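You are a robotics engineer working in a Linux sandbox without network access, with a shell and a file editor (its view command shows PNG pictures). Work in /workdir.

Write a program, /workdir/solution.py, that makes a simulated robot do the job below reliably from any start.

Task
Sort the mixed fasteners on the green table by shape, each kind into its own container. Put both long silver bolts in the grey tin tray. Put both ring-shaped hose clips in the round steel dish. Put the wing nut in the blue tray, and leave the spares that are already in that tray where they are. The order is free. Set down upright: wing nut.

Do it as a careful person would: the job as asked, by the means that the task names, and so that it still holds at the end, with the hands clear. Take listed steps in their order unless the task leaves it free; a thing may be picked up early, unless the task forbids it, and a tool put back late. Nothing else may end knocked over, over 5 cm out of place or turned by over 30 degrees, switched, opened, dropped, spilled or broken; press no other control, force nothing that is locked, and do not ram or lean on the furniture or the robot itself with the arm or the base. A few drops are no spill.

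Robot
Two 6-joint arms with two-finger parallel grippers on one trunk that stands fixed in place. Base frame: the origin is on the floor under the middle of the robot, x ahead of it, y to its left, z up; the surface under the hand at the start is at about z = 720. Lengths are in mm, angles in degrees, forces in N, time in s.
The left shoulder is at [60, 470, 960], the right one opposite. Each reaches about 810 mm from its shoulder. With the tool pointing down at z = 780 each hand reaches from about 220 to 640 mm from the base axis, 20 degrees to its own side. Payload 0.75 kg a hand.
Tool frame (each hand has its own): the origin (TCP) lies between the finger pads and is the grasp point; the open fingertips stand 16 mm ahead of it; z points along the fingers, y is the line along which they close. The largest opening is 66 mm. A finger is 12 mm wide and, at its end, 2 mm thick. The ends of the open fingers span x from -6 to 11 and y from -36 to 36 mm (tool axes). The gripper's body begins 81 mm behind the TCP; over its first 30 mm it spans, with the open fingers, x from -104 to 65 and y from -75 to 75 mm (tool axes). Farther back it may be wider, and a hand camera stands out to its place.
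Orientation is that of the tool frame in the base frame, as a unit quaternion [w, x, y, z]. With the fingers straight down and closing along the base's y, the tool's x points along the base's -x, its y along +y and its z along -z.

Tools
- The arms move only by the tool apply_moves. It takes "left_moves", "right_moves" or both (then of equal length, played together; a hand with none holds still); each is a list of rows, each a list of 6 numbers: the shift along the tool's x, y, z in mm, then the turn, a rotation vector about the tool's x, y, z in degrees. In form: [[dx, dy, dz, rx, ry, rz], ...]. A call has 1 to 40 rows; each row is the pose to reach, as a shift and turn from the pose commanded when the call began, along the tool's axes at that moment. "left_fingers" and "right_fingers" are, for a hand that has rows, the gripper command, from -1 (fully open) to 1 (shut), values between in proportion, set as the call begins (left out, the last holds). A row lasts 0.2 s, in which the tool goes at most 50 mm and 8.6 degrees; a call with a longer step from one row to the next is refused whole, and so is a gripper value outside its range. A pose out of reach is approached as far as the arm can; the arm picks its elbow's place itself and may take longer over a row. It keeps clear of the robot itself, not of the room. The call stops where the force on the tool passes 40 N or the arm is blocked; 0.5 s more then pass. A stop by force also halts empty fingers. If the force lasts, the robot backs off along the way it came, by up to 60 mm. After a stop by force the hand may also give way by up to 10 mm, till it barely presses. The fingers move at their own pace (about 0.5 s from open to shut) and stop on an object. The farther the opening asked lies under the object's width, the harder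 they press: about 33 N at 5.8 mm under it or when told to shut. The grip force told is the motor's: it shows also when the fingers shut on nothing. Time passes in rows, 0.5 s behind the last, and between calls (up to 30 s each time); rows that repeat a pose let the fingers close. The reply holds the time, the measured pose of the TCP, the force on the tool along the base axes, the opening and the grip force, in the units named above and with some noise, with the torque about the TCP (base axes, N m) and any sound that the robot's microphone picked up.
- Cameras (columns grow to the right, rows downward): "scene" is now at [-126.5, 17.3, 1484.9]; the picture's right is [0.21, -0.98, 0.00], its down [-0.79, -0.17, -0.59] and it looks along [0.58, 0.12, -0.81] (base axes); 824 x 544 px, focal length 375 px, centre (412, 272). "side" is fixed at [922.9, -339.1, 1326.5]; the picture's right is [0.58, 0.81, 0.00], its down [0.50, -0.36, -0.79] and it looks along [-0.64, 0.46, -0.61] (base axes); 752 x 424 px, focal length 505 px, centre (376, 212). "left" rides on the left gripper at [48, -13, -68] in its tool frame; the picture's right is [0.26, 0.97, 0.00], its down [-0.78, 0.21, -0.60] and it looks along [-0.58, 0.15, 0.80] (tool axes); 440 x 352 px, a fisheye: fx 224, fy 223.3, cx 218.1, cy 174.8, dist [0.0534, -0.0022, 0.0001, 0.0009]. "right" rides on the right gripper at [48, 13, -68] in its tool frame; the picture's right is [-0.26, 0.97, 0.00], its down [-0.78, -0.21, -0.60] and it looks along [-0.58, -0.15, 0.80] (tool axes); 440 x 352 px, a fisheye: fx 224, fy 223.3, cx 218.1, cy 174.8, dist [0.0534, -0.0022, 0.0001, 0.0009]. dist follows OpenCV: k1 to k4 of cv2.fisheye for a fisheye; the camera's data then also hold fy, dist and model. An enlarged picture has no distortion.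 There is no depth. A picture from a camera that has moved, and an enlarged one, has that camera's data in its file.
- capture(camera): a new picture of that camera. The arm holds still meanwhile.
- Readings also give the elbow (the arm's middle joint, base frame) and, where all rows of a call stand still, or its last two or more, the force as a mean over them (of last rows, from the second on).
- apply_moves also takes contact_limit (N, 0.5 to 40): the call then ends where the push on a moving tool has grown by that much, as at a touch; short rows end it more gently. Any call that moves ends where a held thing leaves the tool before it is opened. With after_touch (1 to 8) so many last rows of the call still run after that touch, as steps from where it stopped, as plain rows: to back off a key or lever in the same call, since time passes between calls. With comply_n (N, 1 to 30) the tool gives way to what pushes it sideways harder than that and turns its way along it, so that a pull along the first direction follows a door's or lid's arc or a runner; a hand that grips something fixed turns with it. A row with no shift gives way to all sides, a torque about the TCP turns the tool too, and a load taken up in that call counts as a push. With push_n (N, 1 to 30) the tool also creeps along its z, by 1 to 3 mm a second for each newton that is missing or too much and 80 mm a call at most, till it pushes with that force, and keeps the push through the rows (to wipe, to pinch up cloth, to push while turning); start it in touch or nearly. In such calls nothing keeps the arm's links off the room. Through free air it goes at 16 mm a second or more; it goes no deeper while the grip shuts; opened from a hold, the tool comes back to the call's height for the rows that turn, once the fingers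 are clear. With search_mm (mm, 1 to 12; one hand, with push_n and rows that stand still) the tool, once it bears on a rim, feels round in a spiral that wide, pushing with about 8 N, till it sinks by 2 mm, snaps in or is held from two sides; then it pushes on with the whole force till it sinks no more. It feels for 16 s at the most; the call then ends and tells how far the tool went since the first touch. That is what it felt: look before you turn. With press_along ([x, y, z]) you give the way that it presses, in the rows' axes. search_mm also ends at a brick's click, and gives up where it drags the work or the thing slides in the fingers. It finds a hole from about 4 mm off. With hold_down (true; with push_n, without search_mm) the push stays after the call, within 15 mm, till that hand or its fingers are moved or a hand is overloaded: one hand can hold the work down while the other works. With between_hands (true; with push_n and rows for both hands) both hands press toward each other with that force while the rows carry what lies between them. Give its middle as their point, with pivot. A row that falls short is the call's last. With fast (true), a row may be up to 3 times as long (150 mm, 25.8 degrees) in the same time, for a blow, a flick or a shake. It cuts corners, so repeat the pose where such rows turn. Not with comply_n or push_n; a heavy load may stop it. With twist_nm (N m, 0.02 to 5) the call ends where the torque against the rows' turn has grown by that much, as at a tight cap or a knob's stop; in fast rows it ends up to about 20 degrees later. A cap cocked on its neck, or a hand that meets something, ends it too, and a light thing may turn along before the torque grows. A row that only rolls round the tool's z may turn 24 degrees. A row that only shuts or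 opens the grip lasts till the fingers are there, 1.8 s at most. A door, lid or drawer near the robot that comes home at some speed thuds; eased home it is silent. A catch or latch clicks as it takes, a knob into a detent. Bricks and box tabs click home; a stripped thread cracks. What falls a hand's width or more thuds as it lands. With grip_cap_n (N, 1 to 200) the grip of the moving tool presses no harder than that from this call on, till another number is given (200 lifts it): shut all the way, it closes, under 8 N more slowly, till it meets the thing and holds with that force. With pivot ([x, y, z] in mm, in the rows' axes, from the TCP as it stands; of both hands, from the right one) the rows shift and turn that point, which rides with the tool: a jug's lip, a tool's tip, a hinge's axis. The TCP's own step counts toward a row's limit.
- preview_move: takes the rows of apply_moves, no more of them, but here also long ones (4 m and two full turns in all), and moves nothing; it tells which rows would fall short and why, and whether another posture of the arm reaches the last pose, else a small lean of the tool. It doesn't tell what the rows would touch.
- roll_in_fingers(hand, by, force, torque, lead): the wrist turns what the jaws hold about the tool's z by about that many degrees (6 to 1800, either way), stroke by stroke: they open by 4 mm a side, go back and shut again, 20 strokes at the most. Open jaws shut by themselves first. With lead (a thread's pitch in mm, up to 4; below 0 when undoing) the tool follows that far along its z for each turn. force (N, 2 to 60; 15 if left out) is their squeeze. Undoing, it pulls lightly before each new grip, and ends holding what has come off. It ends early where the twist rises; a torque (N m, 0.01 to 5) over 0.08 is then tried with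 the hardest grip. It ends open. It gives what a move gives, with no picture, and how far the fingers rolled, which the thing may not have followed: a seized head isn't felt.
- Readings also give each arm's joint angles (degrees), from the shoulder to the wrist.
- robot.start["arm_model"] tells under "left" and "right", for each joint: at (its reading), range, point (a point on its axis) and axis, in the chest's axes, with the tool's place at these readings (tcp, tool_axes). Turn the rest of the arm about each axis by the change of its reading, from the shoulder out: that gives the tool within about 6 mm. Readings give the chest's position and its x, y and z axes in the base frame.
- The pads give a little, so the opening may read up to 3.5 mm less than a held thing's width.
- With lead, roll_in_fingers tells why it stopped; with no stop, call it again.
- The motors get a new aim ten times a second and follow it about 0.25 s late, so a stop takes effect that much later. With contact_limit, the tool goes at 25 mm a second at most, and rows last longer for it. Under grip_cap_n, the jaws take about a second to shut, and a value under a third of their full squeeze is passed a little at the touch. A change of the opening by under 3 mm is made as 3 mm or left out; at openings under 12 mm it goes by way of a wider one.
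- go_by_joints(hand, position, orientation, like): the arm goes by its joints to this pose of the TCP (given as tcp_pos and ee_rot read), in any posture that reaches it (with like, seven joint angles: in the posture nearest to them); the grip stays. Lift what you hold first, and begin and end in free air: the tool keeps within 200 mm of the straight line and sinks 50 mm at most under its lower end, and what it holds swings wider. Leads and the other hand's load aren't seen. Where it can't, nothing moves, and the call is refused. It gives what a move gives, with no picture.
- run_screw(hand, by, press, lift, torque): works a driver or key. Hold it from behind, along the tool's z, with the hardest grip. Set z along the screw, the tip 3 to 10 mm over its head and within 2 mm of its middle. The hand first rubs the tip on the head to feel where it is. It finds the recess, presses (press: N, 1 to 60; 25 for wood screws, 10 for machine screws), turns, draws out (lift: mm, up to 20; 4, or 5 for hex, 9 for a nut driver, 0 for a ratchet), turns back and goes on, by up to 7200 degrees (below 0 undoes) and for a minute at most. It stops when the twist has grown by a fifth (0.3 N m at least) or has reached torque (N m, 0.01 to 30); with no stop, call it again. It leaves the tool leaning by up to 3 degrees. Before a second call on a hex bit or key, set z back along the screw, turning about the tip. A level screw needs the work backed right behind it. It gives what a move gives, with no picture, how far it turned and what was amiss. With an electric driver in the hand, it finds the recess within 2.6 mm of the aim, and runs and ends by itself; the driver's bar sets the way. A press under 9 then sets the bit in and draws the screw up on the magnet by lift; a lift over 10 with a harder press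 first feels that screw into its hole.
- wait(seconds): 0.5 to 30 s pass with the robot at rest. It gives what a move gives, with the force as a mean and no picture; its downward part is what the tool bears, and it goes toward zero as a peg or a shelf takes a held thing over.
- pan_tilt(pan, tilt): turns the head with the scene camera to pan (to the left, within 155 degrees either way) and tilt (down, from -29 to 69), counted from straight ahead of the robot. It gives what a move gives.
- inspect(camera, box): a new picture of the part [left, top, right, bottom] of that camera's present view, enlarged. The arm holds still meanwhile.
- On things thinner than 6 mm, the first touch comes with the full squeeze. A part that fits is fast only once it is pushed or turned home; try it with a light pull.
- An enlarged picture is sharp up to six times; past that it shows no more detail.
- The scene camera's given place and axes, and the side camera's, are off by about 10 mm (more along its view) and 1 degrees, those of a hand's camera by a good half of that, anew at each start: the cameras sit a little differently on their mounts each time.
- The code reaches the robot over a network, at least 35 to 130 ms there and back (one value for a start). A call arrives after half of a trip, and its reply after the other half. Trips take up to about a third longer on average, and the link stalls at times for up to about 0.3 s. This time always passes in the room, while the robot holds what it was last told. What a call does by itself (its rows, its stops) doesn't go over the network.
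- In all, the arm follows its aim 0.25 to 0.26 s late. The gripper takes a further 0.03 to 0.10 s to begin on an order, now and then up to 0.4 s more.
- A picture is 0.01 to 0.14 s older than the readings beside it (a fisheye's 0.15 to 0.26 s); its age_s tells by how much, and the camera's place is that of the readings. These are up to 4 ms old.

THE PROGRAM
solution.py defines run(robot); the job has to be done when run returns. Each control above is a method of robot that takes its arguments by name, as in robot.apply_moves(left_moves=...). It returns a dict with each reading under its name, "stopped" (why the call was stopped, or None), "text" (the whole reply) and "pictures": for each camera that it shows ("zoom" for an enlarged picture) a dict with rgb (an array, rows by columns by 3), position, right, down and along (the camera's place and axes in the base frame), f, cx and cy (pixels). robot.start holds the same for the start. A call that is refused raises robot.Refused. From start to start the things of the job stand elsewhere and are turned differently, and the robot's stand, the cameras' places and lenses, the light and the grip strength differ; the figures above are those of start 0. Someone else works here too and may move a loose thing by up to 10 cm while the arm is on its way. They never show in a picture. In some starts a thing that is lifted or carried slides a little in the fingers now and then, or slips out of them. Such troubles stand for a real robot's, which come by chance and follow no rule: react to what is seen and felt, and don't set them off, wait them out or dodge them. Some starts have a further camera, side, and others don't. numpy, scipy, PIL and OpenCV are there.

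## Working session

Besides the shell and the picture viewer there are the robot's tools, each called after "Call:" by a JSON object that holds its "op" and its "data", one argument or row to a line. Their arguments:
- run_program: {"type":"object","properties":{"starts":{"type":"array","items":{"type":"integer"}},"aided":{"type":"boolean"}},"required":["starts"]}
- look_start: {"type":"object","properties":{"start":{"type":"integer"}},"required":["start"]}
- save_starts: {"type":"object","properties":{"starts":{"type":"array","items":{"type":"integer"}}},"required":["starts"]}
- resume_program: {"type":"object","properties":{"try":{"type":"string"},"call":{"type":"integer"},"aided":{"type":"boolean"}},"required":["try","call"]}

Start 0 reads:
clock: 0.0
left_tcp_pos: [438.0, 340.0, 1044.9]
left_ee_rot: [-0.004, 0.0, 1.0, 0.003]
left_wrist_force: [0.2, -0.3, -0.4]
left_torque: [-0.04, 0.02, -0.04]
left_width: 66.0
left_grip_force: 0.0
left_joint angles: [19.0, 8.2, 0.0, 82.5, -0.1, 89.8, 19.0]
left_elbow: [156.0, 436.9, 1248.0]
right_tcp_pos: [346.2, -72.6, 970.8]
right_ee_rot: [-0.004, -0.001, 1.0, -0.006]
right_wrist_force: [-0.3, 0.2, -0.4]
right_torque: [0.03, -0.01, -0.01]
right_width: 66.0
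right_grip_force: 0.1
right_joint angles: [54.2, 28.1, 0.0, 66.9, 0.0, 85.9, 54.1]
right_elbow: [172.8, -313.0, 1197.0]
chest position: [-0.0, 0.1, 959.9]
chest axes: [[1.0, 0.0, 0.0], [0.0, 1.0, 0.0], [0.0, 0.0, 1.0]]
head pan, tilt: [12.2, 53.8]
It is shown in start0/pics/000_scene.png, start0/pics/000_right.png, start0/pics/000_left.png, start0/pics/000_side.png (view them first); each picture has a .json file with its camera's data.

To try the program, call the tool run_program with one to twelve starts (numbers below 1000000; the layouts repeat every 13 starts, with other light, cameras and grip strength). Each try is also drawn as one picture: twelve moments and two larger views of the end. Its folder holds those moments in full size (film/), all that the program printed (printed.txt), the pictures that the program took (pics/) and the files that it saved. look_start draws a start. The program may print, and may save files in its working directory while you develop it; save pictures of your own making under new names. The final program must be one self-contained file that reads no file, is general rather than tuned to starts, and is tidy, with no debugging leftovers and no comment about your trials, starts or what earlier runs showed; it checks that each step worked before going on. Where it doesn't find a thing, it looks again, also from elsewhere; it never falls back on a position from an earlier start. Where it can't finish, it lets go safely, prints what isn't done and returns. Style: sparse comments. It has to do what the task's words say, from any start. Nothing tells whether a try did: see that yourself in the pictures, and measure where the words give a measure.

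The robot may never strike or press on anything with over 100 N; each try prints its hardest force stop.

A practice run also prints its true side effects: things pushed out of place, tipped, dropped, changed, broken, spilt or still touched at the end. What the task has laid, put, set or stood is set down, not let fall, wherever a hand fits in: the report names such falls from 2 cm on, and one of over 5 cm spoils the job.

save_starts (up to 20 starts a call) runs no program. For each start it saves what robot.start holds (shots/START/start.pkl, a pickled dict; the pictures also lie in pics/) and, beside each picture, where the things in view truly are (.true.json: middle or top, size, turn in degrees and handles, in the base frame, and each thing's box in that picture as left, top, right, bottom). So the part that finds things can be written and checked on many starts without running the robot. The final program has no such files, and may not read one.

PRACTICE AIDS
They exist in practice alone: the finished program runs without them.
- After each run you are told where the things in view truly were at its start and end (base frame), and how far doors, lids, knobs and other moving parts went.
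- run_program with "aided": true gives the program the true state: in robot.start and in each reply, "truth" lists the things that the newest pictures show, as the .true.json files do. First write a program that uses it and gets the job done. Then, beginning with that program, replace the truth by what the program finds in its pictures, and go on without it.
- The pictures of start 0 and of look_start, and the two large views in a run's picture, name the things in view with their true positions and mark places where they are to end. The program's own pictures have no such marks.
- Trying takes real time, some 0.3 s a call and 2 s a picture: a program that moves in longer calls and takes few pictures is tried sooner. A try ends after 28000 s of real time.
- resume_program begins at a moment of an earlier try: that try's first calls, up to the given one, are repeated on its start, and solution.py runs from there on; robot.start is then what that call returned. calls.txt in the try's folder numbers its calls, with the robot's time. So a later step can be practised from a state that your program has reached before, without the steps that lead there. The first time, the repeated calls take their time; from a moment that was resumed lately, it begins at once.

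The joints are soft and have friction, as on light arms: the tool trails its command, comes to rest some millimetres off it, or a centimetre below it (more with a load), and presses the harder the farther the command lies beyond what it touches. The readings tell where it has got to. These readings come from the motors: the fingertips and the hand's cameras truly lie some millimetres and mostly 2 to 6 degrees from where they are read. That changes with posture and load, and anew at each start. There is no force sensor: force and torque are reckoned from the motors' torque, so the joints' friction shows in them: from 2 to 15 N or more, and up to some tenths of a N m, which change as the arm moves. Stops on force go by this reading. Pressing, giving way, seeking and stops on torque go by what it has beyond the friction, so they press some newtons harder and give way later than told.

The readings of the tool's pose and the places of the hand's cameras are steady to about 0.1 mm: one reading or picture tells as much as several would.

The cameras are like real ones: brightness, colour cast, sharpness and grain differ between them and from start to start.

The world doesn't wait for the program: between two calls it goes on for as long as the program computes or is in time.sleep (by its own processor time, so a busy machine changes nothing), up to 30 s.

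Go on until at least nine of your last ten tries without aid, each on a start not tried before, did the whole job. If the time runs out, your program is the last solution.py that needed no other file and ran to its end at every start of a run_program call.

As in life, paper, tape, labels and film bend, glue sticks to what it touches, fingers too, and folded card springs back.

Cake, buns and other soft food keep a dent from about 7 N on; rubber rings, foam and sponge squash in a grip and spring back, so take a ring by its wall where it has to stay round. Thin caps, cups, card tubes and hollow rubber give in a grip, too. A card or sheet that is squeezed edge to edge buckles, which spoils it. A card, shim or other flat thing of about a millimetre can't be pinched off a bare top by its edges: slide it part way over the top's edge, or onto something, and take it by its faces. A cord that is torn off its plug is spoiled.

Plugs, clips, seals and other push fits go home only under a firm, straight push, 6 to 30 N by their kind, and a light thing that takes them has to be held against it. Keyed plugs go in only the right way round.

```bash
cd /workdir; ls -laR . | head -50; for f in start0/pics/*.json; do echo $f; cat $f; echo; done; nproc; free -g; python3 -V; python3 -c "import cv2, numpy, scipy; print(cv2.__version__, numpy.__version__, scipy.__version__)"; pip list 2>/dev/null
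```

```text
.:
total 16
drwxr-xr-x  4 agent agent 4096 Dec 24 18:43 .
drwxr-xr-x 22 root  root  4096 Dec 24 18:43 ..
drwxr-xr-x  2 agent agent 4096 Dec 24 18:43 pics
drwxr-xr-x  3 agent agent 4096 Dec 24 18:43 start0

./pics:
total 8
drwxr-xr-x 2 agent agent 4096 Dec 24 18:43 .
drwxr-xr-x 4 agent agent 4096 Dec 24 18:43 ..

./start0:
total 12
drwxr-xr-x 3 agent agent 4096 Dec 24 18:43 .
drwxr-xr-x 4 agent agent 4096 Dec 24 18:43 ..
drwxr-xr-x 2 agent agent 4096 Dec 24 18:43 pics

./start0/pics:
total 1684
drwxr-xr-x 2 agent agent   4096 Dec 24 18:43 .
drwxr-xr-x 3 agent agent   4096 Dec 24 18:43 ..
-rw-r--r-- 1 agent agent    270 Jan  1  1970 000_left.json
-rw-r--r-- 1 agent agent 269322 Jan  1  1970 000_left.png
-rw-r--r-- 1 agent agent    274 Jan  1  1970 000_right.json
-rw-r--r-- 1 agent agent 263669 Jan  1  1970 000_right.png
-rw-r--r-- 1 agent agent    196 Jan  1  1970 000_scene.json
-rw-r--r-- 1 agent agent 672931 Jan  1  1970 000_scene.png
-rw-r--r-- 1 agent agent    193 Jan  1  1970 000_side.json
-rw-r--r-- 1 agent agent 485667 Jan  1  1970 000_side.png
start0/pics/000_left.json
{"position": [391.2, 327.2, 1114.3], "right": [-0.256, 0.9666, 0.0069], "down": [0.781, 0.2025, 0.5907], "along": [0.5697, 0.1566, -0.8068], "f": 224.0, "cx": 218.1, "cy": 174.8, "fy": 223.3, "dist": [0.0534, -0.0022, 0.0001, 0.0009], "model": "fisheye", "age_s": 0.188}
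start0/pics/000_right.json
{"position": [299.1, -58.7, 1039.2], "right": [0.2546, 0.9669, -0.0138], "down": [0.7811, -0.1973, 0.5924], "along": [0.5702, -0.1616, -0.8056], "f": 224.0, "cx": 218.1, "cy": 174.8, "fy": 223.3, "dist": [0.0534, -0.0022, 0.0001, 0.0009], "model": "fisheye", "age_s": 0.189}
start0/pics/000_scene.json
{"position": [-126.5, 17.3, 1484.9], "right": [0.2109, -0.9775, 0.0], "down": [-0.7886, -0.1701, -0.5909], "along": [0.5776, 0.1246, -0.8067], "f": 375.3, "cx": 412.0, "cy": 272.0, "age_s": 0.096}
start0/pics/000_side.json
{"position": [922.9, -339.1, 1326.5], "right": [0.5823, 0.813, 0.0], "down": [0.4967, -0.3558, -0.7916], "along": [-0.6436, 0.461, -0.611], "f": 505.3, "cx": 376.0, "cy": 212.0, "age_s": 0.088}
2
               total        used        free      shared  buff/cache   available
Mem:               3           0           3           0           0           3
Swap:              0           0           0
Python 3.13.15
4.12.0 2.3.5 1.16.1
```

View /workdir/start0/pics/000_scene.png

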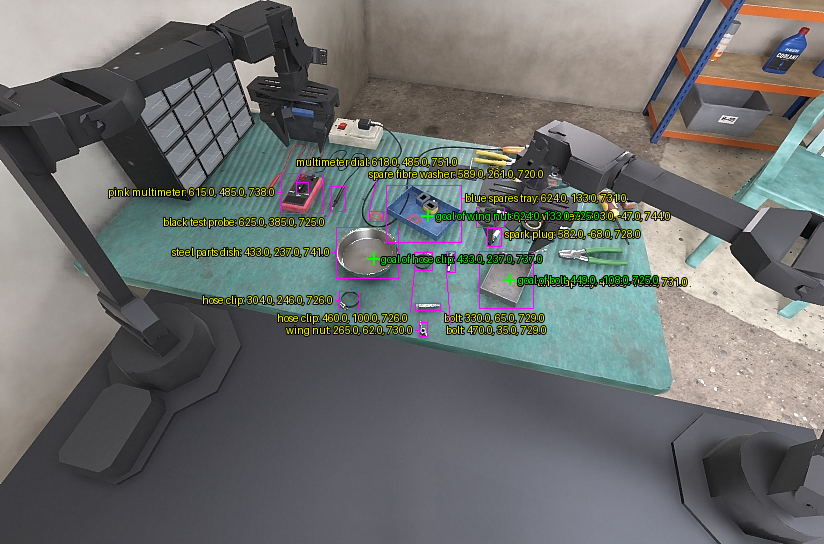

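View /workdir/start0/pics/000_right.png

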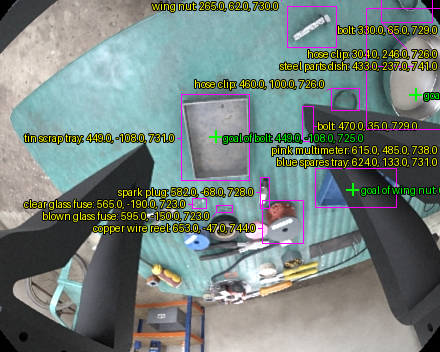

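View /workdir/start0/pics/000_left.png

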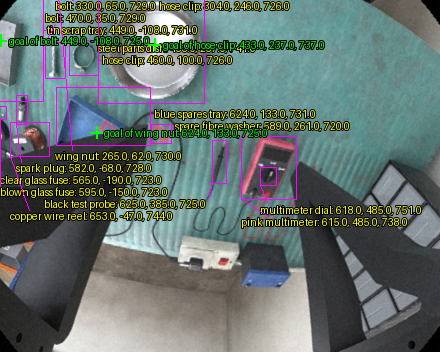

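View /workdir/start0/pics/000_side.png

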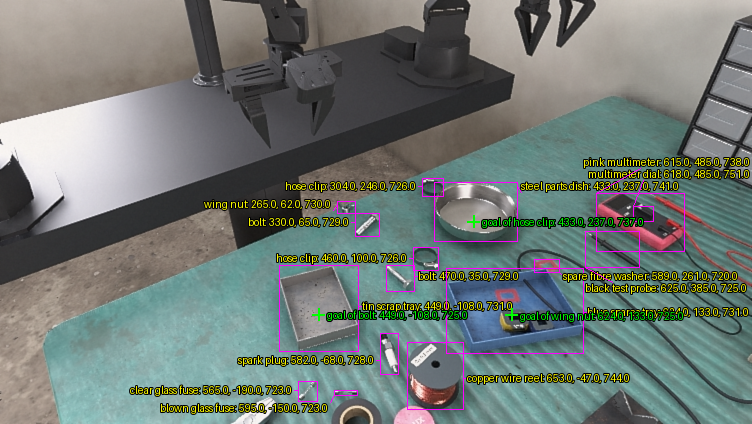

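Call:
{"op": "save_starts", "data": {
  "starts": [0,1,2,3,4,5,6,7,8,9,10,11,12,13,14,15,16,17,18,19]
}}

```text
shots/0: start.pkl, pics/000_scene.true.json, pics/000_right.true.json, pics/000_left.true.json, pics/000_side.true.json
shots/1: start.pkl, pics/000_scene.true.json, pics/000_right.true.json, pics/000_left.true.json, pics/000_side.true.json
shots/2: start.pkl, pics/000_scene.true.json, pics/000_right.true.json, pics/000_left.true.json, pics/000_side.true.json
shots/3: start.pkl, pics/000_scene.true.json, pics/000_right.true.json, pics/000_left.true.json, pics/000_side.true.json
shots/4: start.pkl, pics/000_scene.true.json, pics/000_right.true.json, pics/000_left.true.json, pics/000_side.true.json
shots/5: start.pkl, pics/000_scene.true.json, pics/000_right.true.json, pics/000_left.true.json, pics/000_side.true.json
shots/6: start.pkl, pics/000_scene.true.json, pics/000_right.true.json, pics/000_left.true.json, pics/000_side.true.json
shots/7: start.pkl, pics/000_scene.true.json, pics/000_right.true.json, pics/000_left.true.json, pics/000_side.true.json
shots/8: start.pkl, pics/000_scene.true.json, pics/000_right.true.json, pics/000_left.true.json, pics/000_side.true.json
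shots/9: start.pkl, pics/000_scene.true.json, pics/000_right.true.json, pics/000_left.true.json, pics/000_side.true.json
shots/10: start.pkl, pics/000_scene.true.json, pics/000_right.true.json, pics/000_left.true.json, pics/000_side.true.json
shots/11: start.pkl, pics/000_scene.true.json, pics/000_right.true.json, pics/000_left.true.json, pics/000_side.true.json
shots/12: start.pkl, pics/000_scene.true.json, pics/000_right.true.json, pics/000_left.true.json, pics/000_side.true.json
shots/13: start.pkl, pics/000_scene.true.json, pics/000_right.true.json, pics/000_left.true.json, pics/000_side.true.json
shots/14: start.pkl, pics/000_scene.true.json, pics/000_right.true.json, pics/000_left.true.json, pics/000_side.true.json
shots/15: start.pkl, pics/000_scene.true.json, pics/000_right.true.json, pics/000_left.true.json, pics/000_side.true.json
shots/16: start.pkl, pics/000_scene.true.json, pics/000_right.true.json, pics/000_left.true.json, pics/000_side.true.json
shots/17: start.pkl, pics/000_scene.true.json, pics/000_right.true.json, pics/000_left.true.json, pics/000_side.true.json
shots/18: start.pkl, pics/000_scene.true.json, pics/000_right.true.json, pics/000_left.true.json, pics/000_side.true.json
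shots/19: start.pkl, pics/000_scene.true.json, pics/000_right.true.json, pics/000_left.true.json, pics/000_side.true.json
```

```bash
cd /workdir; ls shots/0 shots/0/pics shots/1/pics; cat shots/0/pics/000_scene.true.json; python3 -c "
import pickle
d=pickle.load(open('shots/0/start.pkl','rb'))
for k,v in d.items():
    if k=='pictures':
        for c,p in v.items(): print(c,{a:(b.shape if a=='rgb' else b) for a,b in p.items()})
    else: print(k,repr(v))
"
```

```text
shots/0:
pics
start.pkl

shots/0/pics:
000_left.json
000_left.png
000_left.true.json
000_right.json
000_right.png
000_right.true.json
000_scene.json
000_scene.png
000_scene.true.json
000_side.json
000_side.png
000_side.true.json

shots/1/pics:
000_left.json
000_left.png
000_left.true.json
000_right.json
000_right.png
000_right.true.json
000_scene.json
000_scene.png
000_scene.true.json
000_side.json
000_side.png
000_side.true.json
{"time_s": 0.0, "things": [{"name": "bolt", "centre": [330.0, 65.0, 729.0], "size": [58.0, 20.0, 17.0], "yaw": -72.0, "tilt": 0, "foot_top_z": [720.0, 737.0], "box": [415, 303, 440, 310]}, {"name": "tin scrap tray", "centre": [449.0, -108.0, 731.0], "size": [130.0, 90.0, 22.0], "yaw": -15.0, "tilt": 0, "foot_top_z": [720.0, 742.0], "box": [479, 251, 533, 308]}, {"name": "bolt", "centre": [470.0, 35.0, 729.0], "size": [58.0, 20.0, 17.0], "yaw": 180.0, "tilt": 0, "foot_top_z": [720.0, 737.0], "box": [446, 251, 455, 272]}, {"name": "hose clip", "centre": [304.0, 246.0, 726.0], "size": [42.0, 49.0, 12.0], "yaw": -118.0, "tilt": 0, "foot_top_z": [720.0, 732.0], "box": [339, 291, 359, 311]}, {"name": "steel parts dish", "centre": [433.0, 237.0, 741.0], "size": [150.0, 146.0, 42.0], "yaw": 89.0, "tilt": 0, "foot_top_z": [720.0, 762.0], "box": [336, 227, 398, 278]}, {"name": "hose clip",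 "centre": [460.0, 100.0, 726.0], "size": [42.0, 49.0, 12.0], "yaw": 65.0, "tilt": 0, "foot_top_z": [720.0, 732.0], "box": [414, 252, 432, 270]}, {"name": "wing nut", "centre": [265.0, 62.0, 730.0], "size": [38.0, 12.0, 19.0], "yaw": -146.0, "tilt": 0, "foot_top_z": [720.0, 739.0], "box": [419, 322, 427, 336]}, {"name": "blue spares tray", "centre": [624.0, 133.0, 731.0], "size": [170.0, 120.0, 22.0], "yaw": -114.0, "tilt": 0, "foot_top_z": [720.0, 742.0], "box": [386, 185, 461, 242]}, {"name": "spark plug", "centre": [582.0, -68.0, 728.0], "size": [64.0, 18.0, 16.0], "yaw": 160.0, "tilt": 0, "foot_top_z": [720.0, 736.0], "box": [487, 228, 501, 246]}, {"name": "clear glass fuse", "centre": [565.0, -190.0, 723.0], "size": [30.0, 6.0, 6.0], "yaw": 110.0, "tilt": 8, "foot_top_z": [720.0, 727.0]}, {"name": "blown glass fuse", "centre": [595.0, -150.0, 723.0], "size": [30.0, 6.0, 6.0], "yaw": 55.0, "tilt": 8, "foot_top_z": [720.0, 727.0]}, {"name": "spare fibre washer", "centre": [589.0, 261.0, 720.0], "size": [35.0, 27.0, 1.0], "yaw": -106.0, "tilt": 0, "foot_top_z": [720.0, 721.0], "box": [369, 211, 383, 221]}, {"name": "multimeter dial", "centre": [618.0, 485.0, 751.0], "moves": "turns", "axis": [0.0, 0.0, 1.0], "pivot": [618.0, 485.0, 747.0], "now": -0.0, "shut_open": [-48.0, 48.0], "box": [296, 182, 308, 193]}, {"name": "black test probe", "centre": [625.0, 385.0, 725.0], "size": [110.0, 12.0, 11.0], "yaw": -180.0, "tilt": 1, "foot_top_z": [719.0, 731.0], "box": [331, 186, 345, 211]}, {"name": "copper wire reel", "centre": [653.0, -47.0, 744.0], "size": [70.0, 70.0, 48.0], "yaw": 100.0, "tilt": 0, "foot_top_z": [720.0, 768.0], "box": [476, 207, 504, 227]}, {"name": "pink multimeter", "centre": [615.0, 485.0, 738.0], "size": [74.0, 136.0, 36.0], "yaw": 90.0, "tilt": 0, "foot_top_z":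 [720.0, 756.0], "box": [281, 173, 323, 213]}]}stopped None
text 'clock: 0.0\nleft_tcp_pos: [438.0, 340.0, 1044.9]\nleft_ee_rot: [-0.004, 0.0, 1.0, 0.003]\nleft_wrist_force: [0.2, -0.3, -0.4]\nleft_torque: [-0.04, 0.02, -0.04]\nleft_width: 66.0\nleft_grip_force: 0.0\nleft_joint angles: [19.0, 8.2, 0.0, 82.5, -0.1, 89.8, 19.0]\nleft_elbow: [156.0, 436.9, 1248.0]\nright_tcp_pos: [346.2, -72.6, 970.8]\nright_ee_rot: [-0.004, -0.001, 1.0, -0.006]\nright_wrist_force: [-0.3, 0.2, -0.4]\nright_torque: [0.03, -0.01, -0.01]\nright_width: 66.0\nright_grip_force: 0.1\nright_joint angles: [54.2, 28.1, 0.0, 66.9, 0.0, 85.9, 54.1]\nright_elbow: [172.8, -313.0, 1197.0]\nchest position: [-0.0, 0.1, 959.9]\nchest axes: [[1.0, 0.0, 0.0], [0.0, 1.0, 0.0], [0.0, 0.0, 1.0]]\nhead pan, tilt: [12.2, 53.8]'
clock 0.0
left_tcp_pos [438.0, 340.0, 1044.9]
left_ee_rot [-0.004, 0.0, 1.0, 0.003]
left_wrist_force [0.2, -0.3, -0.4]
left_torque [-0.04, 0.02, -0.04]
left_width 66.0
left_grip_force 0.0
left_joint angles [19.0, 8.2, 0.0, 82.5, -0.1, 89.8, 19.0]
left_elbow [156.0, 436.9, 1248.0]
right_tcp_pos [346.2, -72.6, 970.8]
right_ee_rot [-0.004, -0.001, 1.0, -0.006]
right_wrist_force [-0.3, 0.2, -0.4]
right_torque [0.03, -0.01, -0.01]
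right_width 66.0
right_grip_force 0.1
right_joint angles [54.2, 28.1, 0.0, 66.9, 0.0, 85.9, 54.1]
right_elbow [172.8, -313.0, 1197.0]
chest position [-0.0, 0.1, 959.9]
chest axes [[1.0, 0.0, 0.0], [0.0, 1.0, 0.0], [0.0, 0.0, 1.0]]
head pan, tilt [12.2, 53.8]
scene {'position': array([-126.5,   17.3, 1484.9]), 'right': array([ 0.2109, -0.9775,  0.    ]), 'down': array([-0.7886, -0.1701, -0.5909]), 'along': array([ 0.5776,  0.1246, -0.8067]), 'f': 375.3, 'cx': 412.0, 'cy': 272.0, 'age_s': 0.096, 'rgb': (544, 824, 3)}
right {'position': array([ 299.1,  -58.7, 1039.2]), 'right': array([ 0.2546,  0.9669, -0.0138]), 'down': array([ 0.7811, -0.1973,  0.5924]), 'along': array([ 0.5702, -0.1616, -0.8056]), 'f': 224.0, 'cx': 218.1, 'cy': 174.8, 'fy': 223.3, 'dist': array([ 0.0534, -0.0022,  0.0001,  0.0009]), 'model': 'fisheye', 'age_s': 0.189, 'rgb': (352, 440, 3)}
left {'position': array([ 391.2,  327.2, 1114.3]), 'right': array([-0.256 ,  0.9666,  0.0069]), 'down': array([0.781 , 0.2025, 0.5907]), 'along': array([ 0.5697,  0.1566, -0.8068]), 'f': 224.0, 'cx': 218.1, 'cy': 174.8, 'fy': 223.3, 'dist': array([ 0.0534, -0.0022,  0.0001,  0.0009]), 'model': 'fisheye', 'age_s': 0.188, 'rgb': (352, 440, 3)}
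side {'position': array([ 922.9, -339.1, 1326.5]), 'right': array([0.5823, 0.813 , 0.    ]), 'down': array([ 0.4967, -0.3558, -0.7916]), 'along': array([-0.6436,  0.461 , -0.611 ]), 'f': 505.3, 'cx': 376.0, 'cy': 212.0, 'age_s': 0.088, 'rgb': (424, 752, 3)}
arm_model {'left': {'at': [19.01, 8.19, 0.0, 82.53, -0.07, 89.84, 18.95], 'range': [[-175.0, 175.0], [-104.0, 70.0], [0.0, 0.0], [2.0, 178.0], [-175.0, 175.0], [-105.0, 126.0], [-175.0, 175.0]], 'point': [[60.0, 470.0, -48.0], [60.0, 470.0, 0.0], [60.0, 470.0, 0.0], [156.2, 436.9, 288.4], [345.2, 371.7, 285.9], [439.8, 339.2, 284.6], [438.8, 339.6, 179.9]], 'axis': [[0.0, 0.0, -1.0], [0.3257, 0.9455, 0.0], [0.0, 0.0, 0.0], [0.3257, 0.9455, 0.0], [-0.9454, 0.3257, 0.0127], [0.3257, 0.9455, 0.0013], [0.009, -0.0044, 1.0]], 'slides': [False, False, False, False, False, False, False], 'tcp': [438.1, 340.1, 84.9], 'tool_axes': [[-1.0, 0.0002, 0.0082], [0.0002, 1.0, 0.0044], [-0.0082, 0.0044, -1.0]]}, 'right': {'at': [54.25, 28.12, 0.0, 66.89, -0.01, 85.87, 54.13], 'range': [[-175.0, 175.0], [-104.0, 70.0], [0.0, 0.0], [2.0, 178.0], [-175.0, 175.0], [-105.0, 126.0], [-175.0, 175.0]], 'point': [[60.0, -470.0, -48.1], [60.0, -470.0, 0.0], [60.0, -470.0, 0.0], [173.3, -312.6, 236.5], [289.7, -150.9, 219.1], [347.9, -70.1, 210.4], [347.0, -71.4, 105.6]], 'axis': [[0.0, 0.0, 1.0], [-0.8116, 0.5843, 0.0], [0.0, 0.0, 0.0], [-0.8116, 0.5843, 0.0], [0.582, 0.8085, -0.0872], [-0.8116, 0.5843, -0.0002], [-0.0087, -0.0124, -0.9999]], 'slides': [False, False, False, False, False, False, False], 'tcp': [346.2, -72.6, 10.7], 'tool_axes': [[-1.0, -0.0012, 0.0079], [-0.0013, 0.9999, -0.0124], [-0.0079, -0.0124, -0.9999]]}}
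```

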